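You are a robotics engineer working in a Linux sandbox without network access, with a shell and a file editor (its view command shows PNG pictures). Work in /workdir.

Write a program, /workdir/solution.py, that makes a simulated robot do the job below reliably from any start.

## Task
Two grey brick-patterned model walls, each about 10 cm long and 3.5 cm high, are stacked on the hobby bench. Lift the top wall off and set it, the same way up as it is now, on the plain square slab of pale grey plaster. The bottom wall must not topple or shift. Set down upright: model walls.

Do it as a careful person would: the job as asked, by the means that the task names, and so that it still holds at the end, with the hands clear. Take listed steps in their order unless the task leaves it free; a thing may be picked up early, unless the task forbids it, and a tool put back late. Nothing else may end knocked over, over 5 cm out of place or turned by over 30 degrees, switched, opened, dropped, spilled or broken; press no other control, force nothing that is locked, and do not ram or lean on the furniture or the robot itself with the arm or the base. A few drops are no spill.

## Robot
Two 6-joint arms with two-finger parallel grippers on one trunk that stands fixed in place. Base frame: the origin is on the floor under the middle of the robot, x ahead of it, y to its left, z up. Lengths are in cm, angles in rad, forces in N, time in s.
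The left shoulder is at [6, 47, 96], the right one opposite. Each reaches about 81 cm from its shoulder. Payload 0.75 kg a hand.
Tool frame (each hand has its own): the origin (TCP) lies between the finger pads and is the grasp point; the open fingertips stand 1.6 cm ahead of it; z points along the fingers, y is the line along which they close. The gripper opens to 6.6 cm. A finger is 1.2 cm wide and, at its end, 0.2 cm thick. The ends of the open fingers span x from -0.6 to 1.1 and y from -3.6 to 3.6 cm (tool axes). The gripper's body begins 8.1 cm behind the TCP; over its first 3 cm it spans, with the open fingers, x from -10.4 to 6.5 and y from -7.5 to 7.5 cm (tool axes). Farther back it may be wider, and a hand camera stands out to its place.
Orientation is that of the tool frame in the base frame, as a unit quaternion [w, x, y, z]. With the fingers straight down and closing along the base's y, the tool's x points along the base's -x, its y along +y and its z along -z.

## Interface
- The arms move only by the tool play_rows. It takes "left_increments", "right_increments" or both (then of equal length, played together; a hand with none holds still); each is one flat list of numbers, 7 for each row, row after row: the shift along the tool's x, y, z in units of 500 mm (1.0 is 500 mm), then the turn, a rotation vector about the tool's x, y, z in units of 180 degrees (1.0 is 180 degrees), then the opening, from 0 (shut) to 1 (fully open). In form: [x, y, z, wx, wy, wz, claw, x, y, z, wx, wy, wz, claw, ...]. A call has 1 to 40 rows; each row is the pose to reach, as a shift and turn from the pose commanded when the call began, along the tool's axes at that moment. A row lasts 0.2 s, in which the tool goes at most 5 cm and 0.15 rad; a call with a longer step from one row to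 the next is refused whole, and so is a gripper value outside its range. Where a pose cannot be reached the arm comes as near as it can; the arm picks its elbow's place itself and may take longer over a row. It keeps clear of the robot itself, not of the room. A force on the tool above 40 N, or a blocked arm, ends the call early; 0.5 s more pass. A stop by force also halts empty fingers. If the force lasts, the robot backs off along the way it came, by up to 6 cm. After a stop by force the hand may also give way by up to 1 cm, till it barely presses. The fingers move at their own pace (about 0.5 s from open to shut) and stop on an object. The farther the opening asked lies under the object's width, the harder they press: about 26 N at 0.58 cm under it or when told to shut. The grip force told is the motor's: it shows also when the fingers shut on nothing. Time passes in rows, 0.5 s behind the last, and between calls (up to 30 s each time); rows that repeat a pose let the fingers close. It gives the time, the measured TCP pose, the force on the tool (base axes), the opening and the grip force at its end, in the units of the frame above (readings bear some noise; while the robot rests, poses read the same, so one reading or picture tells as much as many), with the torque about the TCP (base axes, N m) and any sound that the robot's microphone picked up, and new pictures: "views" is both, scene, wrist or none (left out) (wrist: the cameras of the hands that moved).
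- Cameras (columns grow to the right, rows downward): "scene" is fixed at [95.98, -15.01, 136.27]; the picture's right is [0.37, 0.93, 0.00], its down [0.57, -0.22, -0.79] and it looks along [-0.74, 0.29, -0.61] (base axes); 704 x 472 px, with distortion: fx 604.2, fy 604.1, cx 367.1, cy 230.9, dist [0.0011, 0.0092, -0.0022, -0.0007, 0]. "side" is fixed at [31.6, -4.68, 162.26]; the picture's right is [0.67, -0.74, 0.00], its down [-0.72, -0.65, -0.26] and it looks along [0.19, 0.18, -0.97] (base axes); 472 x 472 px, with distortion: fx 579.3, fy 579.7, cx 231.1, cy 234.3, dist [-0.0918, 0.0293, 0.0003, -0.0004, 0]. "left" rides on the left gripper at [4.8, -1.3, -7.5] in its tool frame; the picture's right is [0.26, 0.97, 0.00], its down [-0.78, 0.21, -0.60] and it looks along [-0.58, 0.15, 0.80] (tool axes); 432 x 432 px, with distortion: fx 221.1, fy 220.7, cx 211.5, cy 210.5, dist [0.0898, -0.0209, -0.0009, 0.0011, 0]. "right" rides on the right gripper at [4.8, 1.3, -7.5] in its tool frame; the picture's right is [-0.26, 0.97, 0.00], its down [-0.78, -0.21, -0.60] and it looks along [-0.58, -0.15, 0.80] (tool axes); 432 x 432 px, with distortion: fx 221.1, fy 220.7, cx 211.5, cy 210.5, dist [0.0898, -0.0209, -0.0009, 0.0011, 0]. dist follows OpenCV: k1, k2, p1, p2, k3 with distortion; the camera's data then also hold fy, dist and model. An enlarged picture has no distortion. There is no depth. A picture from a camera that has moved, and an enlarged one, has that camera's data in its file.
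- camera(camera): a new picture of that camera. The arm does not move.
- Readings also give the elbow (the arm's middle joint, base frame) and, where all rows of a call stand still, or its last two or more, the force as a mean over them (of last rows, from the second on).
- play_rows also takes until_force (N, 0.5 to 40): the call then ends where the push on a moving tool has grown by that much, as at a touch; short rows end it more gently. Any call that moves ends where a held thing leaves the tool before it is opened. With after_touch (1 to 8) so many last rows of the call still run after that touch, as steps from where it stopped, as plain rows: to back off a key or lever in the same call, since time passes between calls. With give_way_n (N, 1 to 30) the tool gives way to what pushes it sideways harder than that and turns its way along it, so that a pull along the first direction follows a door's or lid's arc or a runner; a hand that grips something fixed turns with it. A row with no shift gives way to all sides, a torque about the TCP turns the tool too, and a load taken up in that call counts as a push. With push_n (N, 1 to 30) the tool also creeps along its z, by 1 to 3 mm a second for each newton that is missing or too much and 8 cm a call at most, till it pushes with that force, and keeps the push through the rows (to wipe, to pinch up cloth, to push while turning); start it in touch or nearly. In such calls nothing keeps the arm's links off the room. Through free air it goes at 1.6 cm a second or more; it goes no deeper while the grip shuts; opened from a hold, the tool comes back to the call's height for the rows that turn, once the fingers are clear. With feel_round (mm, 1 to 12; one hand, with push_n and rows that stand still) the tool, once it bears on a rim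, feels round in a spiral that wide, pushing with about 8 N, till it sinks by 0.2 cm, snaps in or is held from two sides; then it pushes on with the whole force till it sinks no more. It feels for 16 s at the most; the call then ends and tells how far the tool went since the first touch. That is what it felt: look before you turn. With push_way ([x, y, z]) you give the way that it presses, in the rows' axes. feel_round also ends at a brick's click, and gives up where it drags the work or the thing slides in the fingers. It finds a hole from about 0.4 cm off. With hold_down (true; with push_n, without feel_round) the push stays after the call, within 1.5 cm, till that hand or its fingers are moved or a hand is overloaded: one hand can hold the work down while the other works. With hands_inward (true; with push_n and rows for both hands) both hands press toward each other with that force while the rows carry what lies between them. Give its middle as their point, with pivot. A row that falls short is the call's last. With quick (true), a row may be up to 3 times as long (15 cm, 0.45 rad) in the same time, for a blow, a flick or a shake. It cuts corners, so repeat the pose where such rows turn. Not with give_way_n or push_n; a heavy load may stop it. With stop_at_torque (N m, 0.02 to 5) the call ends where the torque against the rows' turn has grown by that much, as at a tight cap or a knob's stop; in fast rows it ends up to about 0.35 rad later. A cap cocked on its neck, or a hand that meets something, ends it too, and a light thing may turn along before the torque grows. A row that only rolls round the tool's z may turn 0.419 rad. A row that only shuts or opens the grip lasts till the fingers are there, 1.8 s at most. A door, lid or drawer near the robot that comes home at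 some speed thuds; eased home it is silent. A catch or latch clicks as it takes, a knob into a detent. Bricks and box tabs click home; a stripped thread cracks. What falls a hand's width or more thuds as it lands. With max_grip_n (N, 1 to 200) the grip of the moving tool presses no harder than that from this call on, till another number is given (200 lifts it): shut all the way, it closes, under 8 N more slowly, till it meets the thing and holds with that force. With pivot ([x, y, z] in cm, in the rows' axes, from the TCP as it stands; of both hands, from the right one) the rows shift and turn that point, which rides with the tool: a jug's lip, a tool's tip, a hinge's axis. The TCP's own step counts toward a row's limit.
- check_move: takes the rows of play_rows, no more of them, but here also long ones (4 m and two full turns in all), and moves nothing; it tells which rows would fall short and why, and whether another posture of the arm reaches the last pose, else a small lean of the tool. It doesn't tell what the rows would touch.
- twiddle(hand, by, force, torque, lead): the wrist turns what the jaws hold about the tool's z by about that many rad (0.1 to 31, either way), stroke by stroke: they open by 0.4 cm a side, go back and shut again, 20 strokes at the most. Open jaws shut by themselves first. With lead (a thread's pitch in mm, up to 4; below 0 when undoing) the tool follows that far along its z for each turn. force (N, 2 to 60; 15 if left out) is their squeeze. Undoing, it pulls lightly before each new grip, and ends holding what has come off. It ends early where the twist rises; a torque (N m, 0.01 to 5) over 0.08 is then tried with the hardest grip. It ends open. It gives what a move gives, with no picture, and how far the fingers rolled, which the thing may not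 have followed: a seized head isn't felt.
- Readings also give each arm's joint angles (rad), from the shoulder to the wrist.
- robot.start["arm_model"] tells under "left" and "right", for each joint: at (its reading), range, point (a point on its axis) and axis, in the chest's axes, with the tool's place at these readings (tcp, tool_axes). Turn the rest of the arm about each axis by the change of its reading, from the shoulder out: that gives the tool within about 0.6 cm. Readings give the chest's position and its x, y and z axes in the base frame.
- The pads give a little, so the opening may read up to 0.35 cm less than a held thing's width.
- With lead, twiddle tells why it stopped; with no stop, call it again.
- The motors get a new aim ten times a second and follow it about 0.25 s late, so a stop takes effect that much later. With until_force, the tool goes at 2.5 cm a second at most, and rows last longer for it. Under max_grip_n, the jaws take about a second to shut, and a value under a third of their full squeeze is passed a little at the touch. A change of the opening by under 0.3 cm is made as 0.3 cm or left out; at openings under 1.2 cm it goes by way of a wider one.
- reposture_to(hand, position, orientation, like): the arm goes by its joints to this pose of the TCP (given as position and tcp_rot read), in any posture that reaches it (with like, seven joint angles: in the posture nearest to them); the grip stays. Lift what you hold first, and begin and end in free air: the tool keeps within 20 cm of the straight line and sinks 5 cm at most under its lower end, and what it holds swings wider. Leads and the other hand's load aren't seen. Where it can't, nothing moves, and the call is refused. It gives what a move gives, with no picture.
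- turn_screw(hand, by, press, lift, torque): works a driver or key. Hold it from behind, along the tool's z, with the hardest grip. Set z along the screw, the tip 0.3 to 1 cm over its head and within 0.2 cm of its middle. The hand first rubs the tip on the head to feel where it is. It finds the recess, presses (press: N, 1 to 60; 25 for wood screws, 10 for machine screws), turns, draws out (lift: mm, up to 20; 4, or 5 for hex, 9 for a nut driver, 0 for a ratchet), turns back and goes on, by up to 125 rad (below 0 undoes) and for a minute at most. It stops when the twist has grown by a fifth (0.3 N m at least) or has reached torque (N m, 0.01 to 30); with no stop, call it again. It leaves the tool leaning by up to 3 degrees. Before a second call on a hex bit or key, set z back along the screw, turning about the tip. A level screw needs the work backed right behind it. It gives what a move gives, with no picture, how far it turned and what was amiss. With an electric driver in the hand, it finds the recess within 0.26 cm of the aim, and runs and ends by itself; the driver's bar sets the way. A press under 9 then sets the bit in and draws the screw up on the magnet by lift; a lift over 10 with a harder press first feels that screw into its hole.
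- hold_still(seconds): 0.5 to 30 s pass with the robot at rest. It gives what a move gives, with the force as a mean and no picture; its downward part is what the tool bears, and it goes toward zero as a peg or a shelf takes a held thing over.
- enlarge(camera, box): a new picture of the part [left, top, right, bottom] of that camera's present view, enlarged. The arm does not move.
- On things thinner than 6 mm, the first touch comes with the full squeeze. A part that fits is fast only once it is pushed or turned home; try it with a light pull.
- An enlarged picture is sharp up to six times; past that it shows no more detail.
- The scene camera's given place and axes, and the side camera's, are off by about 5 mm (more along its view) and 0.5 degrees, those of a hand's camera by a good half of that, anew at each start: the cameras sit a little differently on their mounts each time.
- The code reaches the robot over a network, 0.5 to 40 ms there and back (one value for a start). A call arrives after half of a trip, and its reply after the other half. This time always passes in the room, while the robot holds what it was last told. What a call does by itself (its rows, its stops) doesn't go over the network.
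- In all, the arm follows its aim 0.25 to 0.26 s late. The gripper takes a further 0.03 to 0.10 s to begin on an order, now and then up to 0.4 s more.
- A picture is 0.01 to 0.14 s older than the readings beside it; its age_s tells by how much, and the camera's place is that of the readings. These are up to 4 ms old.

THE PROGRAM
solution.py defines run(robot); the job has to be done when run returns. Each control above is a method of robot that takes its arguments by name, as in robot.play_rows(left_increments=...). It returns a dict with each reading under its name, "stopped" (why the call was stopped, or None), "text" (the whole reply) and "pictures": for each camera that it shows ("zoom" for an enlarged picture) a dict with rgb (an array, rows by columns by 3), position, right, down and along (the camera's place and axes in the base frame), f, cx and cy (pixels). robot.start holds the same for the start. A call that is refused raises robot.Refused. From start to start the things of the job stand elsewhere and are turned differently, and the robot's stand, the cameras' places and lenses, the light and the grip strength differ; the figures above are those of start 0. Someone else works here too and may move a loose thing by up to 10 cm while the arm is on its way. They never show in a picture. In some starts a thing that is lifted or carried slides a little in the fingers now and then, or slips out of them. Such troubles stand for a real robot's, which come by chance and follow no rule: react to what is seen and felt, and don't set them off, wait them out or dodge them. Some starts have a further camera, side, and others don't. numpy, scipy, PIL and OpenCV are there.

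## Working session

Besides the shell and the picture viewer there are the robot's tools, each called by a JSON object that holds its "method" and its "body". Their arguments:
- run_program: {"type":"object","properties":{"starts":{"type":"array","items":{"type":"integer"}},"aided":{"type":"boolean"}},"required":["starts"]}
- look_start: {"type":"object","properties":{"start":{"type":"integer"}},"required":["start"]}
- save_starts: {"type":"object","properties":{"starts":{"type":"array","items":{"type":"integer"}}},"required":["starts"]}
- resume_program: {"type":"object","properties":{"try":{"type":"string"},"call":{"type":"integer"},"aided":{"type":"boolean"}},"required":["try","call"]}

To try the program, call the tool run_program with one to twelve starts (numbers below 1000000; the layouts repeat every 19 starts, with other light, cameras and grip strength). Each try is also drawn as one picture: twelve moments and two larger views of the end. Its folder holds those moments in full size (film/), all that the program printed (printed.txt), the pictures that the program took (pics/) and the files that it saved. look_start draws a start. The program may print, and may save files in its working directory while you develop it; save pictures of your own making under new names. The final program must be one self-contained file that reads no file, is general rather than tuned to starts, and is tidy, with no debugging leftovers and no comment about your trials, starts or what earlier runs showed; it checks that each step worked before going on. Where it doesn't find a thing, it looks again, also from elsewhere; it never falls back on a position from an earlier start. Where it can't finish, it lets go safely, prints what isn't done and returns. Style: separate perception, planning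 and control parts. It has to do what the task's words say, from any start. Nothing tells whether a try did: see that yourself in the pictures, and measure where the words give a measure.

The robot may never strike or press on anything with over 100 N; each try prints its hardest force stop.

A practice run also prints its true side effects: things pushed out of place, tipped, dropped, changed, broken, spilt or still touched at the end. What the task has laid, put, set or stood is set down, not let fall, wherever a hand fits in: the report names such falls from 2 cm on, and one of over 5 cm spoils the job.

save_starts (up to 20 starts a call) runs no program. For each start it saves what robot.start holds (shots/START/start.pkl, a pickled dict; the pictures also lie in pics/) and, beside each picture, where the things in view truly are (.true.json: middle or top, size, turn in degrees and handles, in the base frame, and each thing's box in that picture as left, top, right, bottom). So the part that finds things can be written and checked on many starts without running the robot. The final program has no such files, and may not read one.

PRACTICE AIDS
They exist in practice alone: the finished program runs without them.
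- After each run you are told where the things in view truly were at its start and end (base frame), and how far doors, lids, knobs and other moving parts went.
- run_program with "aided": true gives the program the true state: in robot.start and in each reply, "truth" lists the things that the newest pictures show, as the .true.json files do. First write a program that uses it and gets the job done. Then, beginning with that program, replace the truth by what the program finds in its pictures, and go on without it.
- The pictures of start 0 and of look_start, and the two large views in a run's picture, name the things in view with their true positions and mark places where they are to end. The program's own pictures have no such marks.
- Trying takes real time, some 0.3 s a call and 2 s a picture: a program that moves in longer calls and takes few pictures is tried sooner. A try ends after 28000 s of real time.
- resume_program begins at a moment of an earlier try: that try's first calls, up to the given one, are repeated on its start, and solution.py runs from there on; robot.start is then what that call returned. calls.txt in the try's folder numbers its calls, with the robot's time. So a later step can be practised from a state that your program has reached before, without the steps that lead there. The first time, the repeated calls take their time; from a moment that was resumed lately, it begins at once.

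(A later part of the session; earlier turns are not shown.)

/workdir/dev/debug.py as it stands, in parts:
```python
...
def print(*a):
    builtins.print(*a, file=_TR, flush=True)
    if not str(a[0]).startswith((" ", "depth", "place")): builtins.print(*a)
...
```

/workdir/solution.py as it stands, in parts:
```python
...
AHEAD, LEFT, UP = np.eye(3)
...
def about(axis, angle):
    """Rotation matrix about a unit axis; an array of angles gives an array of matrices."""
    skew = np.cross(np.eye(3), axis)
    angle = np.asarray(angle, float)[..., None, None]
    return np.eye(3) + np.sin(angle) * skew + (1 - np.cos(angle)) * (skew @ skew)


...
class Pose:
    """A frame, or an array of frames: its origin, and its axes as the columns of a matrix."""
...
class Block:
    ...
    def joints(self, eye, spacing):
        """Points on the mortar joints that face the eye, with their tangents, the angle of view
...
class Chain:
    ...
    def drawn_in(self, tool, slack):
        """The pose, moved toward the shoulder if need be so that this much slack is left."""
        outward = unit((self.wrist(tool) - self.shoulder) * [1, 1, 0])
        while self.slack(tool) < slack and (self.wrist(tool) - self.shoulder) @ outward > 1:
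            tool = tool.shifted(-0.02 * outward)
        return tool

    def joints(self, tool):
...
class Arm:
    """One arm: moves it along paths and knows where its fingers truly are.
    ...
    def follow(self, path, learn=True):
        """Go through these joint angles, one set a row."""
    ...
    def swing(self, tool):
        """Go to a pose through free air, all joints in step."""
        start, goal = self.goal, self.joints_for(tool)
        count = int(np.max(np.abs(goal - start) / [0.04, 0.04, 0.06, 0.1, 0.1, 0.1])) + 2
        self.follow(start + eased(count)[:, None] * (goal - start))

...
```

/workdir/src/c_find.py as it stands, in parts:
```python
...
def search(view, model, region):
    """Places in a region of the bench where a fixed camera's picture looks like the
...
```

```bash
cd /workdir && cat src/e_plan.py src/f_arm.py
```

```text
# ================================================================== planning

TILTS = np.radians(np.arange(30, 61, 3))
OFFSETS = np.array([0.0, 0.7, 1.4, 2.1])
SKEWS = np.radians([0, 2, -2, 4, -4, 6, -6, 9, -9, 12, -12, 15, -15, 19, -19, 24, -24])
PAD_AHEAD = 1.2
LEAST_SLACK = 0.3
CARRY_GAP = 2.3

# Points on the hand, in the tool frame: the open fingers, and the front of the gripper's body.
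FINGER_POINTS = np.array([[x, side * y, z] for side in (-1, 1)
                          for x, y, z in ((0.8, 3.6, 1.8), (1.3, 4.8, -1.0), (1.8, 5.5, -4.5))])
BODY_POINTS = np.array([[x, y, z] for y in (-7.5, -3.75, 0.0, 3.75, 7.5)
                        for x, z in ((2.0, -8.1), (6.5, -8.1), (6.5, -11.1))])
WALL_LINE = np.linspace(-0.42, 0.42, 5)[:, None] * WALL_SIZE[0] * AHEAD
HALF_TURN = Pose.level(np.zeros(3), np.pi)


def hold(tilt, offset, skew=0.0):
    """The tool in the wall's frame: it points along the wall and down, closes across it,
    and its pads meet at half the wall's height, `offset` short of the middle."""
    axes = about(UP, skew) @ about(LEFT, np.pi - tilt)
    return Pose(-np.multiply.outer(offset, AHEAD) - PAD_AHEAD * axes[..., 2], axes)


def excess(value, free, scale):
    return (np.maximum(value - free, 0.0) / scale) ** 2


def strain(arm, tools, obstacles):
    """What each of these tool poses costs in reach, joint travel and nearness to things."""
    read = arm.as_read(tools)
    slack = arm.chain.slack(read)
    cost = np.full(slack.shape, np.inf)
    near = slack >= LEAST_SLACK
    tools, slack, joints = tools[near], slack[near], arm.chain.joints(read[near])
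    travel = np.minimum(joints - arm.chain.limits[:, 0], arm.chain.limits[:, 1] - joints)[:, [0, 1, 3, 4, 5]].min(1)
    body = tools.place(BODY_POINTS)
    room = body[..., 2].min(1) - BENCH_Z
    for block in obstacles:
        room = np.minimum(room, block.distance(np.concatenate([body, tools.place(FINGER_POINTS)], 1)).min(1))
    total = (excess(-slack, -2.0, 1.0) + excess(-joints[:, 4], -0.6, 0.2) + excess(np.abs(joints[:, 3]), 1.9, 0.3)
             + excess(-travel, -0.5, 0.2) + excess(-room, -2.5, 0.8))
    cost[near] = np.where((travel > 0.15) & (joints[:, 4] > 0.2) & (room > 1.0), total, np.inf)
    return cost


def crowding(walls, obstacles, bench=None):
    """What each of these poses of the wall costs in nearness to things and to the bench's edge."""
    line = walls.place(WALL_LINE)
    room = np.full(line.shape[:-2], 10.0)
    if bench is not None:
        room = np.minimum(bench.at(line).min(-1), bench.at(walls.origin) - 2.0)
    for block in obstacles:
        flat = line * [1, 1, 0] + block.pose.origin[2] * UP
        room = np.minimum(room, block.distance(flat).min(-1))
    return np.where(room > 2.0, excess(-room, -5.0, 1.4), np.inf)


def slab_places(world):
    """Poses of the wall on the slab, with their costs: best in the middle and across the corners."""
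    steps = np.array([0.0, -0.6, 0.6, -1.2, 1.2])
    x, y, heading = (a.ravel() for a in np.meshgrid(steps, steps, np.radians(np.arange(-180, 180, 4))))
    middle = world.slab.pose.origin + (SLAB_SIZE[2] + WALL_SIZE[2]) / 2 * UP
    walls = Pose.level(middle + np.column_stack([x, y, 0 * x]), heading)
    askew = wrap(heading - world.slab.pose.heading - np.pi / 4, np.pi / 2)
    cost = 2.0 * (x * x + y * y) + 0.8 * askew ** 2 + np.minimum(crowding(walls, [world.base]), 6.0)
    return walls, cost


def bench_places(world):
    """Poses of the wall on the clear bench between the arms, with their costs."""
    x, y, heading = np.mgrid[46:68:1.0, -24:24:1.2, -np.pi:np.pi - 0.01:np.pi / 18].reshape(3, -1)
    walls = Pose.level(np.column_stack([x, y, 0 * x + BENCH_Z + WALL_SIZE[2] / 2]), heading)
    cost = crowding(walls, [world.base, world.slab], world.bench)
    return walls[np.isfinite(cost)], cost[np.isfinite(cost)]


@dataclass(frozen=True, eq=False)
class Grasp:
    """Which arm takes the wall, from which end, and the tool's pose in the wall's frame."""
    arm: object
    far_end: bool
    tilt: float
    offset: float
    skew: float

    def squared(self, wall):
        """The wall's frame once the fingers have closed on it, with x pointing away from the hand."""
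        return wall @ Pose.level(np.zeros(3), np.pi * self.far_end + self.skew)

    def tool(self, wall):
        return (wall @ HALF_TURN if self.far_end else wall) @ hold(self.tilt, self.offset, self.skew)


def grip_cost(tilt, offset):
    return ((tilt - np.radians(39)) / np.radians(11)) ** 2 + 1.3 * offset ** 2


def best_grasps(arm, world):
    """For each tilt and offset, the cheapest way for this arm to take the wall, with its cost."""
    stacked = world.wall.pose.origin[2] > world.base.top
    obstacles = [block for block in (world.base, world.slab) if block.distance(world.wall.pose.origin) > 2.5]
    ends, skews = np.meshgrid([False, True], SKEWS)
    ends, skews = ends.ravel(), skews.ravel()
    found = []
    for tilt, offset in product(TILTS, OFFSETS):
        tools = world.wall.pose @ Pose.level(np.zeros((len(ends), 3)), np.pi * ends) @ hold(tilt, offset + 0 * skews, skews)
        cost = strain(arm, tools, obstacles) + np.abs(skews) / (0.03 if stacked else 0.1)
        best = np.argmin(cost)
        if np.isfinite(cost[best]):
            found.append((cost[best] + grip_cost(tilt, offset), Grasp(arm, ends[best], tilt, offset, skews[best])))
    return sorted(found, key=lambda item: item[0])


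def onward_costs(arm, world, walls):
    """What it costs this arm to take the wall from each of these poses to the slab."""
    places, costs = slab_places(world)
    best = np.full(len(walls.origin), np.inf)
    for tilt, offset in product(TILTS[1::2], OFFSETS[::2]):
        finish = (costs + strain(arm, places @ hold(tilt, offset), [world.base])).min() + grip_cost(tilt, offset)
        for end, skew in product((STILL, HALF_TURN), (0.0, -0.2, 0.2) if np.isfinite(finish) else ()):
            tools = walls @ end @ hold(tilt, offset, skew)
            best = np.minimum(best, finish + abs(skew) / 0.1 + strain(arm, tools, [world.base, world.slab]))
    return best


class Destinations:
    """Where an arm can leave the wall: on the slab, or on the bench for the other arm."""
    RELAY_COST = 9.0

    def __init__(self, arm, partner, world):
        self.arm, self.partner, self.world = arm, partner, world
        self.on_slab = slab_places(world)

    @cached_property
    def on_bench(self):
        walls, costs = bench_places(self.world)
        reached = self.arm.chain.slack(walls @ hold(TILTS[-1], OFFSETS[-1])) > -3.0
        walls, costs = walls[reached], costs[reached]
        costs = costs + self.RELAY_COST + onward_costs(self.partner, self.world, walls)
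        return walls[np.isfinite(costs)], costs[np.isfinite(costs)]

    def best(self, held, heading):
        """The cost and the wall's pose, given the tool's pose in the wall's frame and the wall's heading."""
        options = [self.cheapest(*self.on_slab, held, heading, [self.world.base])]
        if options[0][0] > self.RELAY_COST:
            options.append(self.cheapest(*self.on_bench, held, heading, [self.world.base, self.world.slab]))
        return min(options, key=lambda option: option[0])

    def cheapest(self, walls, costs, held, heading, obstacles):
        if not len(costs):
            return np.inf, None
        costs = costs + strain(self.arm, walls @ held, obstacles) + 0.6 * np.abs(wrap(walls.heading - heading))
        return costs.min(), walls[np.argmin(costs)]


def choose_grasp(arms, world, at_hand=None):
    """The grasp that begins the cheapest way to the slab, or None.  An arm that is at hand is favoured."""
    least, choice = np.inf, None
    for arm, partner in (arms[::-1], arms) if at_hand is arms[1] else (arms, arms[::-1]):
        destinations = Destinations(arm, partner, world)
        for cost, grasp in best_grasps(arm, world):
            cost += 100.0 * (at_hand is partner)
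            if cost < least:
                cost += destinations.best(hold(grasp.tilt, grasp.offset), grasp.squared(world.wall.pose).heading)[0]
                if cost < least:
                    least, choice = cost, grasp
    return choice


# =================================================================== control

class Setback(Exception):
    """A step did not work; the job goes on from a fresh look."""


class Unfinished(Exception):
    """The job can't be finished."""


class Arm:
    """One arm: moves it along paths and knows where its fingers truly are.

    The joints stick, so each is aimed a little beyond its goal, by a lead that is
    learnt for either direction.  The fingers lie off their reading by `flex`, in the
    tool frame, and by `shift`; both come from the hand camera.
    """
    SAG = np.array([0.0, 0.015, 0.0, 0.0, 0.005, 0.0])
    PLAY = np.array([0.004, 0.041, 0.0115, 0.004, 0.0075, 0.002])
    LOAD = np.array([0.0, 0.006, 0.001, 0.0, 0.001, 0.0])
    ENCODER_STEP = 0.0015

    def __init__(self, robot, side):
        self.robot, self.side = robot, side
        self.chain = Chain(robot.start, side)
        self.reading = robot.start
        self.command = None
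        self.way = np.ones(6)
        self.middle, self.goal = -self.SAG, self.joints
        self.opening = FULL_OPENING
        self.shift, self.flex = np.zeros(3), STILL
        self.held = None
        picture = robot.start["pictures"].get(side) or robot.camera(camera=side)["pictures"][side]
        self.mount = self.tool.inverse() @ View(picture).camera
        self.calibrated = self.calibrate(picture)

    # ------------------------------------------------------------ readings

    @property
    def joints(self):
        return np.array(self.reading[self.side + "_joint angles"])[Chain.MOVING]

    @property
    def width(self):
        return self.reading[self.side + "_grip_width"]

    @property
    def tool(self):
        return self.as_true(self.joints)

    def as_true(self, joints):
        return (self.chain.tool(joints) @ self.flex).shifted(self.shift)

    def as_read(self, tool):
        return tool.shifted(-self.shift) @ self.flex.inverse()

    def is_at(self, tool):
        """Take note that the fingers truly are in this pose."""
        self.flex = self.chain.tool(self.joints).inverse() @ tool.shifted(-self.shift)

    def calibrate(self, picture):
        mount, agreed = calibrate_mount(picture, self.mount, self.width)
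        if agreed > 0.7:
            self.mount = mount
        return agreed > 0.7

    def view(self):
        """A new picture of the hand camera, without the fingers."""
        picture = self.robot.camera(camera=self.side)["pictures"][self.side]
        if not self.calibrated and self.held is None:
            self.calibrated = self.calibrate(picture)
        view = View(picture, self.tool @ self.mount)
        hide_fingers(view, self.tool, self.width)
        return view

    def hide_in(self, view):
        """Leave this arm out of another camera's picture."""
        cube = 5.0 * np.array(list(product((-1, 1), repeat=3)))
        tool = self.tool
        ends = [self.chain.shoulder, self.chain.elbow(self.joints), self.chain.wrist(tool), tool.place(-13.0 * UP)]
        for first, second in zip(ends, ends[1:]):
            view.hide(np.vstack([first + cube, second + cube]))
        view.hide(tool.place(np.array(list(product((-10.4, 4.0), (-7.5, 7.5), (-8.0, -14.0))))))
        for fingers in np.split(FINGER_POINTS, 2):
            view.hide(tool.place(np.vstack([fingers, fingers * [-1, 0.8, 1], fingers - 4 * UP])), 5)

    # --------------------------------------------------------------- moves

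    def take_command(self):
        """Command the present pose outright, since rows count from the pose last commanded."""
        joints = self.joints + self.middle
        pose = self.chain.drawn_in(self.chain.tool(joints), LEAST_SLACK / 2)
        x, y, z, w = Rotation.from_matrix(pose.axes).as_quat()
        self.reading = self.robot.reposture_to(hand=self.side, position=pose.origin.tolist(), orientation=[w, x, y, z],
                                               like=np.insert(joints, 2, 0.0).tolist())
        self.command, self.goal = pose, self.joints

    def play_poses(self, poses):
        """Command these poses one a row, in finer rows where they lie too far apart."""
        rows, last = [], self.command
        for pose in poses:
            distance, angle = last.apart(pose)
            count = int(max(distance / 4.5, angle / 0.14)) + 1
            rows += [last.toward(pose, (k + 1) / count) for k in range(count)]
            last = pose
        for first in range(0, len(rows), 40):
            steps = [self.command.inverse() @ pose for pose in rows[first:first + 40]]
            numbers = [[*step.origin / 50, *turn_of(step.axes) / np.pi, self.opening / FULL_OPENING] for step in steps]
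            self.reading = self.robot.play_rows(**{self.side + "_increments": np.ravel(numbers).tolist()})
            self.command = self.command @ steps[-1]
            if self.reading["stopped"]:
                self.command = None
                raise Setback(f"the {self.side} arm stopped: {self.reading['stopped']}")

    def follow(self, path, learn=True):
        """Go through these joint angles, one set a row."""
        if self.command is None:
            self.take_command()
        path = np.vstack([self.goal, path])
        ways = np.sign(np.diff(path, axis=0))
        moving = (np.ptp(path, axis=0) > self.ENCODER_STEP) | (ways == self.way).all(0)
        path, ways = np.where(moving, path, path[0]), np.where(moving, ways, self.way)
        aims = path + self.middle - (self.held is not None) * self.LOAD + np.vstack([ways[0], ways]) * self.PLAY / 2
        self.play_poses([self.chain.tool(aim) for aim in [*aims, aims[-1]]])
        self.goal, self.way = path[-1], ways[-1]
        if learn:
            missing = 0.75 * np.clip(self.goal - self.joints, -0.025, 0.025)
            self.middle, self.goal = self.middle + missing, self.goal - missing

    def joints_for(self, tool):
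        return self.chain.joints(self.chain.drawn_in(self.as_read(tool), LEAST_SLACK / 2))

    def swing(self, tool):
        """Go to a pose through free air, all joints in step."""
        start, goal = self.goal, self.joints_for(tool)
        count = int(np.max(np.abs(goal - start) / [0.04, 0.04, 0.06, 0.1, 0.1, 0.1])) + 2
        self.follow(start + eased(count)[:, None] * (goal - start))

    def glide(self, tool, pace=0.8, learn=True):
        """Go to a pose in a straight line, by about `pace` cm a row."""
        start = self.as_true(self.goal)
        distance, angle = start.apart(tool)
        shares = eased(int(max(distance, 15 * angle) / pace) + 1)
        self.follow([self.joints_for(start.toward(tool, share)) for share in shares], learn)

    def settle(self, tool, within=0.15):
        """Close in on a pose, and make sure that the arm has got near it."""
        for _ in range(3):
            distance, angle = self.tool.apart(tool)
            if max(distance, 8 * angle) < within:
                return
            self.glide(tool)
        if self.tool.apart(tool)[0] > 0.7:
            raise Setback(f"the {self.side} hand doesn't get to its place")

    def grip(self, opening):
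        if self.command is None:
            self.take_command()
        self.opening = opening
        self.play_poses([self.command] * 3)

    def relax(self):
        """Stop pressing: aim the joints at where they are."""
        self.goal = self.joints
        self.play_poses([self.chain.tool(self.goal + self.middle)] * 2)

    def rise(self, height):
        """Back off upward until the fingers are at this height."""
        tool = self.tool
        climb = height - tool.origin[2]
        if climb > 0.5:
            self.glide(tool.shifted(climb * (UP - 0.5 * tool.axes[:, 2] * [1, 1, 0])), pace=1.2)

    def park(self):
        home = Pose(self.chain.shoulder + [27.0, 5.0 * self.chain.sign, 10.0], about(LEFT, np.pi))
        if self.tool.apart(home)[0] > 6.0:
            self.rise(BENCH_Z + 15.0)
            self.swing(home)


def eased(count):
    """Shares of a way, from above 0 to 1, with a gentle start and end."""
    even = np.arange(1, count + 1) / count
    return even - 0.6 * np.sin(2 * np.pi * even) / (2 * np.pi)
```

```bash
cd /workdir && cat src/g_job.py dev/debug.py; cat runs/009_start5/trace.txt | tail -60
```

```text
# ==================================================================== the job
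REGION = ((44, 76), (-45, 45))

def stand_off(tool, back, up):
    return tool.shifted(up * UP - back * unit(tool.axes[:, 2] * [1, 1, 0]))


def carry_path(arm, goal, obstacles):
    """Tool poses that take the held wall, level and low, to a pose."""
    start = arm.as_true(arm.goal)
    distance, angle = start.apart(goal)
    wrists = arm.chain.wrist(start), arm.chain.wrist(goal)
    tools = []
    for share in eased(int(max(distance / 0.9, angle / 0.06)) + 2):
        tool = start.toward(goal, share)
        between = wrists[0] + share * (wrists[1] - wrists[0])
        tools.append(tool.shifted((between - arm.chain.wrist(tool)) * [1, 1, 0]))
    need = []
    for tool in tools:
        wall = Block.wall().at(tool @ arm.held.inverse())
        points = np.vstack([wall.corners(), wall.pose.place(WALL_LINE - WALL_SIZE[2] / 2 * UP),
                            tool.place(np.vstack([BODY_POINTS, FINGER_POINTS]))])
        lift = 0.0
        for block in obstacles:
            over = block.distance(points * [1, 1, 0] + block.pose.origin[2] * UP) < 2.5
            if over.any():
                lift = max(lift, block.top + CARRY_GAP - points[over, 2].min())
        need.append(lift)
    places = np.array([tool.origin for tool in tools])
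    lifts = (np.array(need) - 0.5 * np.linalg.norm(places[:, None] - places, axis=-1)).max(1)
    return [tool.shifted(max(lift, 0.0) * UP) for tool, lift in zip(tools, lifts)]


class Job:
    def __init__(self, robot):
        self.robot = robot
        self.arms = [Arm(robot, side) for side in ("left", "right")]
        self.anchored = set()

    def partner(self, arm):
        return self.arms[arm is self.arms[0]]

    def survey(self):
        view = View(self.robot.start["pictures"]["scene"])
        for arm in self.arms:
            arm.hide_in(view)
        stack, slab = (search(view, model, REGION)[0][1] for model in (Block.wall(storeys=2), Block.slab()))
        self.world = World(stack, slab, ClearBench([(view, [stack, slab])]))

    def sight(self, arm, block, others, close=False):
        view, tool = arm.view(), arm.tool
        if arm.held is not None:
            view.hide(Block.wall().at(tool @ arm.held.inverse()).corners())
        lever = block.pose.origin - tool.origin
        for shift, angle, heading in [(0.25, 0.015, 0.005)] * close + [(1.2, 0.05, 0.03)]:
            motion, agreed = measure(view, block, others, doubt(shift, angle, heading, lever))
            if agreed > 0.6:
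                break
        else:
            raise Setback("not seen")
        seen = motion @ block.pose
        share = heading ** 2 / (heading ** 2 + angle ** 2)
        level = Pose(seen.origin, about(UP, share * wrap(seen.heading - block.pose.heading)) @ block.pose.axes)
        true = level @ seen.inverse() @ tool
        back = (tool.origin - true.origin) * [1, 1, 0] + (block.pose.origin - level.origin) * UP
        true, level = true.shifted(back), level.shifted(back)
        if arm.side not in self.anchored:
            drift = block.pose.origin - level.origin
            arm.shift = arm.shift + drift
            true, level = true.shifted(drift), level.shifted(drift)
            self.anchored.add(arm.side)
        arm.is_at(true)
        return block.at(level)

    def sight_wall(self, arm, close=False):
        world = self.world
        if world.stacked:
            world.set_stack(self.sight(arm, world.stack, [world.slab], close))
        else:
            world.wall = self.sight(arm, world.wall, [world.base, world.slab], close)

    def check_hold(self, arm):
        if not 1.7 < arm.width < 3.0:
            raise Setback("the wall is not in the fingers")
        view, tool = arm.view(), arm.tool
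        view.open[:] = 1
        wall = Block.wall().at(tool @ arm.held.inverse())
        motion, agreed = measure(view, wall, [self.world.base, self.world.slab], slide_doubt(wall, tool.place(PAD_AHEAD * UP)))
        if agreed > 0.55:
            arm.held = (motion @ wall.pose).inverse() @ tool

    def take(self):
        world = self.world
        grasp = choose_grasp(self.arms, world)
        arm = grasp.arm
        self.partner(arm).park()
        arm.swing(stand_off(grasp.tool(world.wall.pose), 10.0, 8.0))
        self.sight_wall(arm)
        grasp = choose_grasp(self.arms, world, arm)
        print("grasp", grasp)
        arm.glide(stand_off(grasp.tool(world.wall.pose), 3.0, 3.5), pace=1.2)
        self.sight_wall(arm)
        grasp = choose_grasp(self.arms, world, arm)
        arm.settle(stand_off(grasp.tool(world.wall.pose), 3.0, 3.5), 0.4)
        arm.settle(grasp.tool(world.wall.pose), 0.2)
        self.sight_wall(arm, close=True)
        arm.settle(grasp.tool(world.wall.pose))
        arm.grip(3.2 + 4 * abs(grasp.skew))
        arm.grip(0.0)
        arm.held = grasp.squared(world.wall.pose).inverse() @ arm.tool
        world.stacked = False
        arm.glide(arm.tool.shifted(CARRY_GAP * UP), pace=0.5)
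        self.check_hold(arm)
        return arm

    def deliver(self, arm):
        world = self.world
        cost, place = Destinations(arm, self.partner(arm), world).best(arm.held, (arm.tool @ arm.held.inverse()).heading)
        for gap in (2.5, 1.5):
            print("place", cost, place.origin, place.heading)
            path = carry_path(arm, (place @ arm.held).shifted(gap * UP), [world.base, world.slab] if gap > 2.2 else [])
            arm.follow([arm.joints_for(tool) for tool in path])
            self.check_hold(arm)
            try:
                world.slab = self.sight(arm, world.slab, [world.base])
            except Setback as s:
                print(s)
        if place.origin[2] > 83:
            place = Pose(world.slab.pose.origin * [1, 1, 0] + place.origin[2] * UP, place.axes)
        goal = place @ arm.held
        arm.glide(goal.shifted(1.0 * UP))
        for depth in np.arange(-0.6, 1.9, 0.3):
            arm.glide(goal.shifted(-depth * UP), learn=False)
            lag = arm.tool.origin[2] - goal.origin[2] + depth
            print("depth", depth, "lag", lag)
            if lag > 0.45:
                break
        arm.relax()
        world.wall = world.wall.at(place)
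        arm.grip(3.0)
        arm.grip(FULL_OPENING)
        arm.held = None
        arm.glide(stand_off(arm.tool, 3.0, 4.0))
        arm.glide(stand_off(arm.tool, 7.0, 5.0), pace=1.2)
        self.sight_wall(arm)
        return place.origin[2] > 83

    def do(self):
        self.survey()
        for _ in range(3):
            arm = self.take()
            if self.deliver(arm):
                arm.park()
                return


def run(robot):
    try:
        Job(robot).do()
    except Setback as s:
        print("setback", s)
        robot.hold_still(seconds=1)
        for c in ("scene", "left", "right"): robot.camera(camera=c)


# ---- development only
import pickle, time as _t
np.set_printoptions(suppress=True, precision=2, linewidth=170)
_LOG = []
import builtins
_TR = open("trace.txt", "w")
def print(*a):
    builtins.print(*a, file=_TR, flush=True)
    if not str(a[0]).startswith((" ", "depth", "place")): builtins.print(*a)
def _draw(view, blocks):
    im = view.rgb[..., ::-1].astype(np.uint8).copy(); im[view.open == 0, 0] //= 2
    for b, c in zip(blocks, [(255, 0, 255), (0, 255, 0), (0, 0, 255)]):
        p, _, _, rim = b.outline(view.eye, 0.3); j = b.joints(view.eye, 0.4)[0]
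        for q in view.project(np.vstack([p[rim>0], j])): cv2.circle(im, tuple(np.round(q).astype(int).tolist()), 0 if c[0] else 1, c, -1)
    return im
_measure = measure
_N = [0]
def measure(view, block, others, spread, *a, **k):
    m, ag = _measure(view, block, others, spread, *a, **k)[:2]
    b = block.moved(m); _N[0] += 1
    print(f"   measure#{_N[0]} {'slab' if not block.bricks else 'wall' if block.size[2] < 5 else 'stack'} shift", b.pose.origin - block.pose.origin, "turn", np.degrees(turn_of(m.axes)), "agreed %.2f" % ag)
    im = _draw(view, [block, b]); cv2.putText(im, f"{_N[0]} {ag:.2f}", (5, 425), 0, .7, (255, 255, 255), 2); cv2.imwrite(f"m{_N[0]:02d}.jpg", im)
    _LOG.append(dict(kind="measure", truth=_T[0], n=_N[0], rgb=view.rgb.astype(np.uint8), open=view.open, camera=(view.camera.origin, view.camera.axes), focal=view.focal, centre=view.centre, dist=view.dist,
                     blocks=[(x.pose.origin, x.pose.axes, x.size, x.rounding, x.bricks) for x in [block, *others]], spread=spread, agreed=ag, motion=(m.origin, m.axes)))
    return m, ag
_follow = Arm.follow
def _f(self, path, learn=True):
    q0 = self.joints; goal = np.array(path[-1])
    try: _follow(self, path, learn)
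    finally:
        a, b = self.chain.tool(goal), self.chain.tool(self.joints)
        print(f"  t={self.reading['time']} {self.side} rows {len(path)} at", self.tool.origin, "err", b.origin - a.origin, "dq", np.round((self.joints - goal) * 1000).astype(int), "way", self.way.astype(int), "mid", np.round(self.middle * 1000).astype(int), "slack %.1f" % self.chain.slack(a), "F", self.reading[self.side + '_wrist_force'], "w", self.width)
        _LOG.append(dict(kind="follow", side=self.side, q0=q0, goal=goal, q=self.joints, way=self.way, learn=learn, aim=None if self.command is None else self.chain.joints(self.command), text=self.reading["text"]))
Arm.follow = _f
_grip = Arm.grip
def _g(self, o):
    _grip(self, o); print(f"  t={self.reading['time']} grip {o}: width {self.width} force {self.reading[self.side + '_finger_force']} at", self.tool.origin)
Arm.grip = _g
_tc = Arm.take_command
def _t2(self):
    a = self.tool.origin; _tc(self); print(f"  t={self.reading['time']} sync {self.side} moved", self.tool.origin - a, self.reading["stopped"])
Arm.take_command = _t2
Grasp.__repr__ = lambda g: f"{g.arm.side} far {g.far_end} tilt {np.degrees(g.tilt):.0f} off {g.offset} skew {np.degrees(g.skew):.0f}"
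_run = run
_T = [None]
def run(robot):
    cam = robot.camera
    def camera(**k):
        r = cam(**k); t = r.get("truth")
        if t is not None:
            t = t["things"] if isinstance(t, dict) else t
            _T[0] = [x for x in t if "wall" in x["name"] or "plaster" in x["name"]]
            print("   truth", [(x["centre"], x["yaw"], x.get("tilt")) for x in _T[0]])
        return r
    robot.camera = camera
    try: _run(robot)
    finally: pickle.dump(_LOG, open("log.pkl", "wb"))
  t=1.4 sync right moved [-0.    0.03 -0.  ] None
  t=6.5 right rows 21 at [ 33.01 -42.03 106.17] err [-0.01 -0.03  0.16] dq [-3 -5 -1  3 -1 -3] way [-1 -1  1 -1  1 -1] mid [  2 -11   0  -2  -4   2] slack 19.9 F [13.2, 4.1, 6.0] w 6.6
  t=7.3 sync left moved [ 0.01  0.01 -0.03] None
  t=13.4 left rows 26 at [62.85 23.86 93.  ] err [-0.09  0.1  -1.15] dq [  1  10  13  -7 -13   4] way [ 1  1 -1  1 -1 -1] mid [ -1 -23 -10   5   4  -3] slack 5.9 F [-23.9, 5.4, 0.9] w 6.6
   truth [([67.2, 15.0, 85.4], -90.0, 0), ([58.6, -2.8, 80.9], 174.0, 0), ([67.2, 15.0, 81.8], -90.0, 0)]
   measure#1 stack shift [ 1.3   2.49 -0.23] turn [ 0.84  0.33 -0.4 ] agreed 0.67
grasp left far True tilt 48 off 0.7 skew 19
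  t=16.0 left rows 6 at [64.26 16.99 89.39] err [-0.18  0.11 -0.32] dq [ -2  -3  16   8  -2 -13] way [ 1  1 -1 -1 -1  1] mid [  1 -21 -21  -1   6   6] slack 3.1 F [-28.3, 7.6, 0.8] w 6.6
   truth [([67.2, 15.0, 85.4], -90.0, 0), ([58.6, -2.8, 80.9], 174.0, 0), ([67.2, 15.0, 81.8], -90.0, 0)]
   measure#2 stack shift [0.1  0.02 0.06] turn [-0.09  0.1  -0.01] agreed 0.71
  t=17.6 left rows 1 at [64.69 16.77 90.09] err [ 0.14 -0.17  0.44] dq [  3   4 -25 -16  11  17] way [-1 -1  1  1 -1 -1] mid [ -2 -24  -3  11  -2  -6] slack 3.5 F [27.6, -6.5, -0.7] w 6.6
  t=18.8 left rows 1 at [64.58 16.83 89.63] err [ 0.04 -0.12 -0.03] dq [ 1  2 -1  4 -3  0] way [-1 -1  1  1 -1 -1] mid [ -3 -26  -2   8   0  -6] slack 3.5 F [28.5, -7.2, -2.2] w 6.6
  t=20.9 left rows 6 at [65.42 14.27 85.79] err [-0.08  0.17 -0.36] dq [ -2   0  11   4  -3 -11] way [ 1  1 -1 -1 -1  1] mid [ -1 -26 -10   5   2   2] slack 2.1 F [-23.5, 7.0, 3.7] w 6.6
  t=22.0 left rows 1 at [65.45 14.15 85.87] err [-0.04  0.05 -0.28] dq [-2  9 -8  4  9 -4] way [ 1  1 -1 -1  1  1] mid [  1 -33  -4   1  -5   5] slack 2.1 F [-32.7, 8.4, 1.8] w 6.6
  t=23.1 left rows 1 at [65.57 14.33 85.75] err [ 0.08  0.23 -0.4 ] dq [-2  7 -5 -9  1 10] way [ 1 -1  1 -1 -1  1] mid [  3 -38   0   8  -6  -3] slack 2.1 F [27.6, -6.4, -6.5] w 6.6
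   truth [([67.2, 15.0, 85.4], -90.0, 0), ([58.6, -2.8, 80.9], 174.0, 0), ([67.2, 15.0, 81.8], -90.0, 0)]
   measure#3 stack shift [ 0.08  0.04 -0.07] turn [-0.14  0.07 -0.2 ] agreed 0.69
  t=24.7 left rows 1 at [65.39 14.06 85.98] err [-0.19 -0.08 -0.17] dq [ 2 -2 10  2 -1  0] way [ 1  1 -1  1  1 -1] mid [  2 -36  -7   7  -5  -3] slack 2.0 F [-27.6, 7.1, 1.1] w 6.6
  t=25.8 left rows 1 at [65.37 13.93 86.02] err [-0.21 -0.22 -0.14] dq [ 4 -2 10  4 -3 -3] way [ 1  1 -1  1  1 -1] mid [  0 -34 -14   5  -3   0] slack 2.0 F [-22.5, 6.7, 0.4] w 6.6
  t=26.9 left rows 1 at [65.81 14.26 86.48] err [0.22 0.12 0.32] dq [-2  0 -8 -2  0 -3] way [-1  1 -1 -1  1  1] mid [  2 -34  -8   7  -3   2] slack 2.0 F [-31.4, 8.6, 1.3] w 6.6
  t=28.2 grip 4.526450231515691: width 4.5 force 0.1 at [65.8  14.24 86.5 ]
  t=29.5 grip 0.0: width 2.09 force 33.4 at [65.86 14.24 86.69]
  t=31.8 left rows 6 at [65.94 14.22 89.2 ] err [ 0.08 -0.02  0.21] dq [  0   2 -12  -4   5   6] way [-1 -1 -1 -1  1  1] mid [  2 -36   1   9  -7  -3] slack 1.7 F [0.2, -1.1, -8.8] w 2.09
   truth [([67.9, 14.9, 88.0], -70.0, 0), ([58.6, -2.8, 80.9], 174.0, 0), ([67.3, 15.0, 81.8], -87.0, 0)]
   measure#4 wall shift [ 0.23 -0.11  0.13] turn [ 0.38 -0.46 -2.67] agreed 0.69
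place 2.0492577678540007 [57.32 -4.7  83.6 ] -1.117010721276371
  t=33.4 left rows 23 at [65.74 13.84 89.24] err [ 8.96 16.8   1.99] dq [-367   93 -251  148  479 -389] way [-1 -1 -1 -1  1  1] mid [  2 -36   1   9  -7  -3] slack 4.2 F [-18.5, 5.2, -1.4] w 2.09
setback the left arm stopped: stopped in row 4 (left hand): the force on the tool passed its limit at 40 N (the readings are from after the stop); the commanded pose is now the measured one
   truth [([67.7, 14.5, 88.1], -70.0, 1), ([58.6, -2.8, 80.9], 174.0, 0), ([67.3, 15.0, 81.8], -87.0, 0)]
   truth [([67.7, 14.5, 88.1], -70.0, 1), ([58.6, -2.8, 80.9], 174.0, 0), ([67.3, 15.0, 81.8], -87.0, 0)]
   truth [([67.7, 14.5, 88.1], -70.0, 1), ([58.6, -2.8, 80.9], 174.0, 0), ([67.3, 15.0, 81.8], -87.0, 0)]
```

```bash
cd /workdir; python3 - <<'E'
import re,glob,numpy as np
rows=[]
for f in sorted(glob.glob('runs/00[789]*/trace.txt')):
    for l in open(f):
        m=re.search(r'(left|right) rows .*way \[(.*?)\].*slack (\S+) F \[(.*?)\]',l)
        if m:
            F=np.array(eval(m[4])); w=[int(x) for x in m[2].split()]
            rows.append((float(m[3]),np.linalg.norm(F),w[1]*w[2],f[5:-10]))
import collections
for lo,hi in [(0,1),(1,1.5),(1.5,2),(2,2.5),(2.5,3),(3,4),(4,6),(6,10),(10,30)]:
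    r=[x for x in rows if lo<=x[0]<hi]
    if r: print(lo,hi,len(r),'max %.1f'%max(x[1] for x in r),'p80 %.1f'%np.percentile([x[1] for x in r],80), [ (x[3],x[0],round(x[1])) for x in sorted(r,key=lambda x:-x[1])[:4]])
E
```

```text
1 1.5 4 max 31.6 p80 31.2 [('009_start14', 1.0, 32), ('009_start14', 1.0, 31), ('009_start14', 1.0, 10), ('009_start14', 1.0, 5)]
1.5 2 3 max 35.3 p80 25.0 [('009_start17', 1.7, 35), ('009_start16', 1.7, 9), ('009_start5', 1.7, 9)]
2 2.5 16 max 33.8 p80 29.1 [('009_start5', 2.1, 34), ('009_start5', 2.0, 33), ('009_start10', 2.3, 31), ('009_start5', 2.1, 29)]
2.5 3 18 max 30.2 p80 27.6 [('009_start13', 2.8, 30), ('009_start18', 2.6, 30), ('009_start13', 2.8, 30), ('009_start14', 2.6, 28)]
3 4 57 max 35.1 p80 28.1 [('009_start8', 3.4, 35), ('009_start17', 3.4, 33), ('009_start8', 3.3, 32), ('009_start11', 3.6, 32)]
4 6 41 max 29.8 p80 25.1 [('009_start11', 5.8, 30), ('009_start17', 4.9, 29), ('009_start13', 4.9, 28), ('009_start8', 4.1, 27)]
6 10 49 max 29.5 p80 23.4 [('009_start8', 6.0, 29), ('009_start8', 6.1, 26), ('009_start17', 6.4, 26), ('009_start10', 6.9, 26)]
10 30 89 max 23.0 p80 18.6 [('009_start11', 11.4, 23), ('009_start18', 11.4, 22), ('009_start13', 13.5, 22), ('009_start13', 12.4, 22)]
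```

```bash
cd /workdir && cat dev/test_plan.py dev/lib.py dev/sheet.py; cat runs/009_start5/calls.txt | tail -15; ls runs/009_start5
```

```text
exec(open('/workdir/dev/lib.py').read())
from types import SimpleNamespace as NS
np.set_printoptions(suppress=True,precision=1,linewidth=170)
for i in range(19):
    s=pickle.load(open(f'shots/{i}/start.pkl','rb'));v=View(s['pictures']['scene']);T=truth(i)
    B=[search(v,m,((44,76),(-45,45)))[0] for m in(Block.wall(storeys=2),Block.slab())]
    v.camera=v.camera.shifted(T[0].pose.origin-B[0][1].pose.origin);d=Pose(T[0].pose.origin-B[0][1].pose.origin,np.eye(3))
    m=ClearBench([(v,[b.moved(d) for _,b in B])])
    x,y=T[0].pose.origin[:2];h=T[0].pose.heading
    w=NS(wall=Block.wall(x,y,h,83.6),base=Block.wall(x,y,h),slab=T[1],bench=m)
    arms=[NS(side=k,chain=Chain(s,k),as_read=lambda t:t) for k in('left','right')]
    t0=time.time();out=f'{i} wall {x},{y} slab {T[1].pose.origin[:2]}'
    for leg in range(2):
        g=choose_grasp(arms,w)
        if g is None: out+=' NONE';break
        o=arms[g.arm is arms[0]];H=hold(g.tilt,g.offset);c,p=Destinations(g.arm,o,w).best(H,g.squared(w.wall.pose).heading)
        out+=f' | {g.arm.side} tilt {np.degrees(g.tilt):.0f} off {g.offset} skew {np.degrees(g.skew):.0f} slack {g.arm.chain.slack(g.tool(w.wall.pose)):.1f} -> {p.origin} hd {np.degrees(p.heading):.0f} slack {g.arm.chain.slack(p@H):.1f} c {c:.1f}'
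        w.wall=w.wall.at(p)
        if p.origin[2]>83:break
    print(out,'%.1fs'%(time.time()-t0))
import pickle,glob,json,time,sys
exec(''.join(open(f).read() for f in sorted(glob.glob('/workdir/src/*.py'))))
def truth(i):
    th={}
    for f in glob.glob(f'/workdir/shots/{i}/pics/*.true.json'):
        for t in json.load(open(f))['things']: th[t['name']]=t
    w,b=th['model wall'],th['plaster model base']
    return Block.wall(*w['centre'][:2],np.radians(w['yaw']),storeys=2),Block.slab(*b['centre'][:2],np.radians(b['yaw']))
def nominal(side):
    s=1 if side=='right' else -1
    A=np.column_stack([[-s*0.256,0.967,0],[-0.776,-s*0.205,-0.597],[-0.577,-s*0.153,0.802]]);u,_,v=np.linalg.svd(A)
    return Pose(np.array([4.8,s*1.3,-7.5]),u@v)
def draw(view,blocks,k=1.0,box=None):
    im=view.rgb[...,::-1].astype(np.uint8).copy(); im[view.open==0,0]//=2
    im=cv2.resize(im,None,fx=k,fy=k,interpolation=cv2.INTER_CUBIC)
    for b,c in zip(blocks,[(0,255,0),(255,0,255),(0,0,255),(255,255,0)]):
        p,_,_,rim=b.outline(view.eye,0.3);j=b.joints(view.eye,0.4)[0]
        for q in (view.project(np.vstack([p[rim>0],j]))+.5)*k-.5: cv2.circle(im,tuple(np.round(q).astype(int).tolist()),1,c,-1)
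    return im
def load_measure(o):
    cam=Pose(*o['camera']);v=View(dict(rgb=o['rgb'],right=cam.axes[:,0],down=cam.axes[:,1],along=cam.axes[:,2],position=cam.origin,f=o['focal'][0],fy=o['focal'][1],cx=o['centre'][0],cy=o['centre'][1],dist=o['dist']))
    v.rgb=o['rgb'].astype(np.float32);v.bright=v.rgb.mean(2);v.chroma=v.rgb[...,0]-v.rgb[...,2];v.open=o['open'].copy()
    B=[Block(Pose(a,b),c,d,e) for a,b,c,d,e in o['blocks']]
    return v,B[0],B[1:],o['spread']
def sheet(ims,n=4,k=1.0):
    ims=list(ims)
    while len(ims)%n: ims.append(ims[0]*0)
    im=np.vstack([np.hstack(ims[j:j+n]) for j in range(0,len(ims),n)]);cv2.imwrite('/workdir/v.png',cv2.resize(im,None,fx=k,fy=k,interpolation=cv2.INTER_AREA))
np.set_printoptions(suppress=True,precision=2,linewidth=170)
import sys,glob,cv2,numpy as np
fs=sorted(glob.glob(sys.argv[1]+'/m*.jpg'))
if len(sys.argv)>2: fs=[f for f in fs if int(f.split('/m')[-1][:-4]) in set(map(int,sys.argv[2].split(',')))]
ims=[cv2.resize(cv2.imread(f),(432,432)) for f in fs];n=4 if len(ims)<13 else 6
while len(ims)%n: ims.append(ims[0]*0)
im=np.vstack([np.hstack(ims[k:k+n]) for k in range(0,len(ims),n)])
cv2.imwrite('v.png',im if n==4 else cv2.resize(im,None,fx=.75,fy=.75,interpolation=cv2.INTER_AREA))
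11 22.0 s play_rows
12 23.1 s play_rows
13 23.1 s camera
14 24.7 s play_rows
15 25.8 s play_rows
16 26.9 s play_rows
17 28.2 s play_rows
18 29.5 s play_rows
19 31.8 s play_rows
20 31.8 s camera
21 33.4 s play_rows
22 34.9 s hold_still
23 34.9 s camera
24 34.9 s camera
25 34.9 s camera
calls.txt
film
film.png
log.pkl
m01.jpg
m02.jpg
m03.jpg
m04.jpg
pics
printed.txt
solution.py
trace.txt
```

```bash
cd /workdir && cat > dev/explore4.py <<'E'

np.set_printoptions(suppress=True, precision=1, linewidth=170)
def run(robot):
    arm = Arm(robot, "left")
    axes = about(UP, -1.2) @ about(LEFT, np.pi - 0.8)
    def pose(slack):
        t = Pose(np.array([80.0, -5.0, 100.0]), axes)
        return arm.chain.drawn_in(t, slack)
    arm.swing(pose(7))
    for slack in (2.5, 1.5, 0.6):
        for rate in (0.015, 0.03, 0.06):
            out = []
            for goal in (pose(slack), pose(6)):
                for k in range(4):
                    q0, q1 = arm.goal if arm.command is not None else arm.joints, arm.chain.joints(goal)
                    n = int(abs(q1[2] - q0[2]) / rate) + 1
                    try:
                        arm.follow(q0 + (np.arange(1, n + 1) / n)[:, None] * (q1 - q0))
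                        out.append("ok %.0f" % np.linalg.norm(arm.reading["left_wrist_force"]))
                        break
                    except Setback as s:
                        out.append("STOP at slack %.1f" % arm.chain.slack(arm.tool) + (" backed" if "back" in str(s) else ""))
            print(slack, rate, out)
E
cat src/[a-f]*.py dev/explore4.py > solution.py
```

```text
(no output)
```

{"method": "run_program", "body": {"starts": [5,17,8], "aided": true}}

```text
start 5: the program ran to its end; ended at 96 s after 41 calls; force stops 11, the hardest at 40 N; side effects: none; picture: runs/010_start5/film.png
truly, at the start (base frame, cm): model wall middle [67.2, 15.0, 85.4], turned -90.0 degrees; plaster model base middle [58.6, -2.8, 80.9], turned 174.0 degrees; model wall middle [67.2, 15.0, 81.8], turned -90.0 degrees; dice tower middle [57.5, 79.5, 88.5], turned 0.0 degrees; nickel middle [52.9, 98.5, 80.5], turned 111.0 degrees; quarter middle [56.5, 97.9, 80.5], turned 19.0 degrees; dime middle [54.3, 102.9, 80.5], turned 44.0 degrees
truly, at the end (base frame, cm): model wall middle [67.2, 15.0, 85.4], turned -90.0 degrees; plaster model base middle [58.6, -2.8, 80.9], turned 174.0 degrees; model wall middle [67.2, 15.0, 81.8], turned -90.0 degrees; die middle [77.5, 2.0, 80.8], turned -90.0 degrees; golem figure middle [80.0, 10.0, 82.6], turned -90.0 degrees; robot figure middle [80.0, 16.5, 83.0], turned -90.0 degrees; die middle [78.5, -3.0, 80.8], turned -70.0 degrees; print tray middle [80.0, 16.5, 80.6], turned -90.0 degrees; owl figure middle [80.0, 23.0, 82.9], turned -90.0 degrees; die middle [77.5, -8.0, 80.8], turned -50.0 degrees; rechargeable battery middle [77.4, 34.5, 83.0], turned -90.0 degrees; art brush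 middle [75.0, -18.5, 80.5], turned -82.0 degrees; paint pot middle [91.0, 0.0, 82.5], turned -90.0 degrees; rechargeable battery middle [77.4, 38.5, 83.0], turned -90.0 degrees; paint pot middle [91.8, -5.5, 82.5], turned -90.0 degrees; alkaline battery middle [81.6, 38.5, 83.0], turned -90.0 degrees
2.5 0.015 ['ok 34', 'ok 29']
2.5 0.03 ['ok 32', 'ok 29']
2.5 0.06 ['ok 34', 'ok 29']
1.5 0.015 ['ok 36', 'ok 28']
1.5 0.03 ['ok 37', 'STOP at slack 1.7', 'ok 29']
1.5 0.06 ['ok 36', 'ok 30']
0.6 0.015 ['ok 36', 'STOP at slack 0.7', 'STOP at slack 0.8', 'STOP at slack 0.9', 'STOP at slack 1.0']
0.6 0.03 ['ok 33', 'STOP at slack 0.8', 'STOP at slack 0.9', 'STOP at slack 1.1', 'STOP at slack 1.2']
0.6 0.06 ['ok 35', 'STOP at slack 1.0', 'STOP at slack 1.3', 'ok 29']

start 17: the program ran to its end; ended at 92 s after 37 calls; force stops 9, the hardest at 40 N; side effects: none; picture: runs/010_start17/film.png
truly, at the start (base frame, cm): model wall middle [58.0, 14.9, 85.4], turned -90.0 degrees; plaster model base middle [64.3, -12.9, 80.9], turned -18.0 degrees; model wall middle [58.0, 14.9, 81.8], turned -90.0 degrees; dice tower middle [57.5, 69.5, 88.5], turned 0.0 degrees; nickel middle [52.9, 88.5, 80.5], turned 111.0 degrees; quarter middle [56.5, 87.9, 80.5], turned 19.0 degrees; dime middle [54.3, 92.9, 80.5], turned 44.0 degrees; quarter middle [52.7, 95.9, 80.5], turned -23.0 degrees; coin dish middle [55.5, 93.5, 80.6], turned -90.0 degrees; arcade token middle [58.1, 91.3, 80.5], turned -48.0 degrees; arcade token middle [56.9, 95.1, 80.5], turned -115.0 degrees; quarter middle [53.3, 99.3, 80.5], turned -90.0 degrees; game cartridge middle [70.8, 75.0, 84.2], turned -90.0 degrees; arcade token middle [57.5, 98.5, 80.5], turned 178.0 degrees
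truly, at the end (base frame, cm): model wall middle [58.0, 14.9, 85.4], turned -90.0 degrees; plaster model base middle [64.3, -12.9, 80.9], turned -18.0 degrees; model wall middle [58.0, 14.9, 81.8], turned -90.0 degrees; robot figure middle [80.0, 6.5, 83.0], turned -90.0 degrees; owl figure middle [80.0, 13.0, 82.9], turned -90.0 degrees; golem figure middle [80.0, 0.0, 82.6], turned -90.0 degrees; print tray middle [80.0, 6.5, 80.6], turned -90.0 degrees; rechargeable battery middle [77.4, 24.5, 83.0], turned -90.0 degrees; die middle [77.5, -8.0, 80.8], turned -90.0 degrees; rechargeable battery middle [77.4, 28.5, 83.0], turned -90.0 degrees; rechargeable battery middle [77.4, 32.5, 83.0], turned -90.0 degrees; alkaline battery middle [81.6, 28.5, 83.0], turned -90.0 degrees; die middle [78.5, -13.0, 80.8], turned -70.0 degrees; battery rack middle [79.5, 30.5, 80.9], turned -90.0 degrees; alkaline battery middle [81.6, 32.5, 83.0], turned -90.0 degrees; rechargeable battery middle [77.4, 36.5, 83.0], turned -90.0 degrees
2.5 0.015 ['ok 33', 'ok 30']
2.5 0.03 ['ok 32', 'ok 29']
2.5 0.06 ['ok 32', 'ok 29']
1.5 0.015 ['ok 10', 'STOP at slack 1.5', 'ok 29']
1.5 0.03 ['ok 35', 'ok 30']
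1.5 0.06 ['ok 36', 'ok 30']
0.6 0.015 ['ok 34', 'STOP at slack 0.7', 'STOP at slack 0.8', 'STOP at slack 0.9', 'STOP at slack 0.9']
0.6 0.03 ['ok 10', 'STOP at slack 0.9', 'STOP at slack 0.9', 'STOP at slack 1.0', 'STOP at slack 1.2']
0.6 0.06 ['ok 13', 'ok 30']

start 8: the program ran to its end; ended at 94 s after 22 calls; force stops 0; side effects: none; picture: runs/010_start8/film.png
truly, at the start (base frame, cm): model wall middle [58.0, 16.1, 85.4], turned -90.0 degrees; plaster model base middle [65.9, -8.0, 80.9], turned 100.0 degrees; model wall middle [58.0, 16.1, 81.8], turned -90.0 degrees; dice tower middle [57.5, 69.5, 88.5], turned 0.0 degrees; nickel middle [52.9, 88.5, 80.5], turned 111.0 degrees; quarter middle [56.5, 87.9, 80.5], turned 19.0 degrees; dime middle [54.3, 92.9, 80.5], turned 44.0 degrees; quarter middle [52.7, 95.9, 80.5], turned -23.0 degrees; coin dish middle [55.5, 93.5, 80.6], turned -90.0 degrees; arcade token middle [58.1, 91.3, 80.5], turned -48.0 degrees; arcade token middle [56.9, 95.1, 80.5], turned -115.0 degrees; quarter middle [53.3, 99.3, 80.5], turned -90.0 degrees; arcade token middle [57.5, 98.5, 80.5], turned 178.0 degrees; game cartridge middle [70.8, 75.0, 84.2], turned -90.0 degrees
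truly, at the end (base frame, cm): model wall middle [58.0, 16.1, 85.4], turned -90.0 degrees; plaster model base middle [65.9, -8.0, 80.9], turned 100.0 degrees; model wall middle [58.0, 16.1, 81.8], turned -90.0 degrees; robot figure middle [80.0, 6.5, 83.0], turned -90.0 degrees; owl figure middle [80.0, 13.0, 82.9], turned -90.0 degrees; golem figure middle [80.0, 0.0, 82.6], turned -90.0 degrees; print tray middle [80.0, 6.5, 80.6], turned -90.0 degrees; rechargeable battery middle [77.4, 24.5, 83.0], turned -90.0 degrees; die middle [77.5, -8.0, 80.8], turned -90.0 degrees; rechargeable battery middle [77.4, 28.5, 83.0], turned -90.0 degrees; rechargeable battery middle [77.4, 32.5, 83.0], turned -90.0 degrees; alkaline battery middle [81.6, 28.5, 83.0], turned -90.0 degrees; die middle [78.5, -13.0, 80.8], turned -70.0 degrees; battery rack middle [79.5, 30.5, 80.9], turned -90.0 degrees; alkaline battery middle [81.6, 32.5, 83.0], turned -90.0 degrees; rechargeable battery middle [77.4, 36.5, 83.0], turned -90.0 degrees
2.5 0.015 ['ok 32', 'ok 28']
2.5 0.03 ['ok 30', 'ok 27']
2.5 0.06 ['ok 30', 'ok 27']
1.5 0.015 ['ok 34', 'ok 28']
1.5 0.03 ['ok 34', 'ok 28']
1.5 0.06 ['ok 34', 'ok 27']
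0.6 0.015 ['ok 34', 'ok 28']
0.6 0.03 ['ok 33', 'ok 27']
0.6 0.06 ['ok 34', 'ok 28']
```

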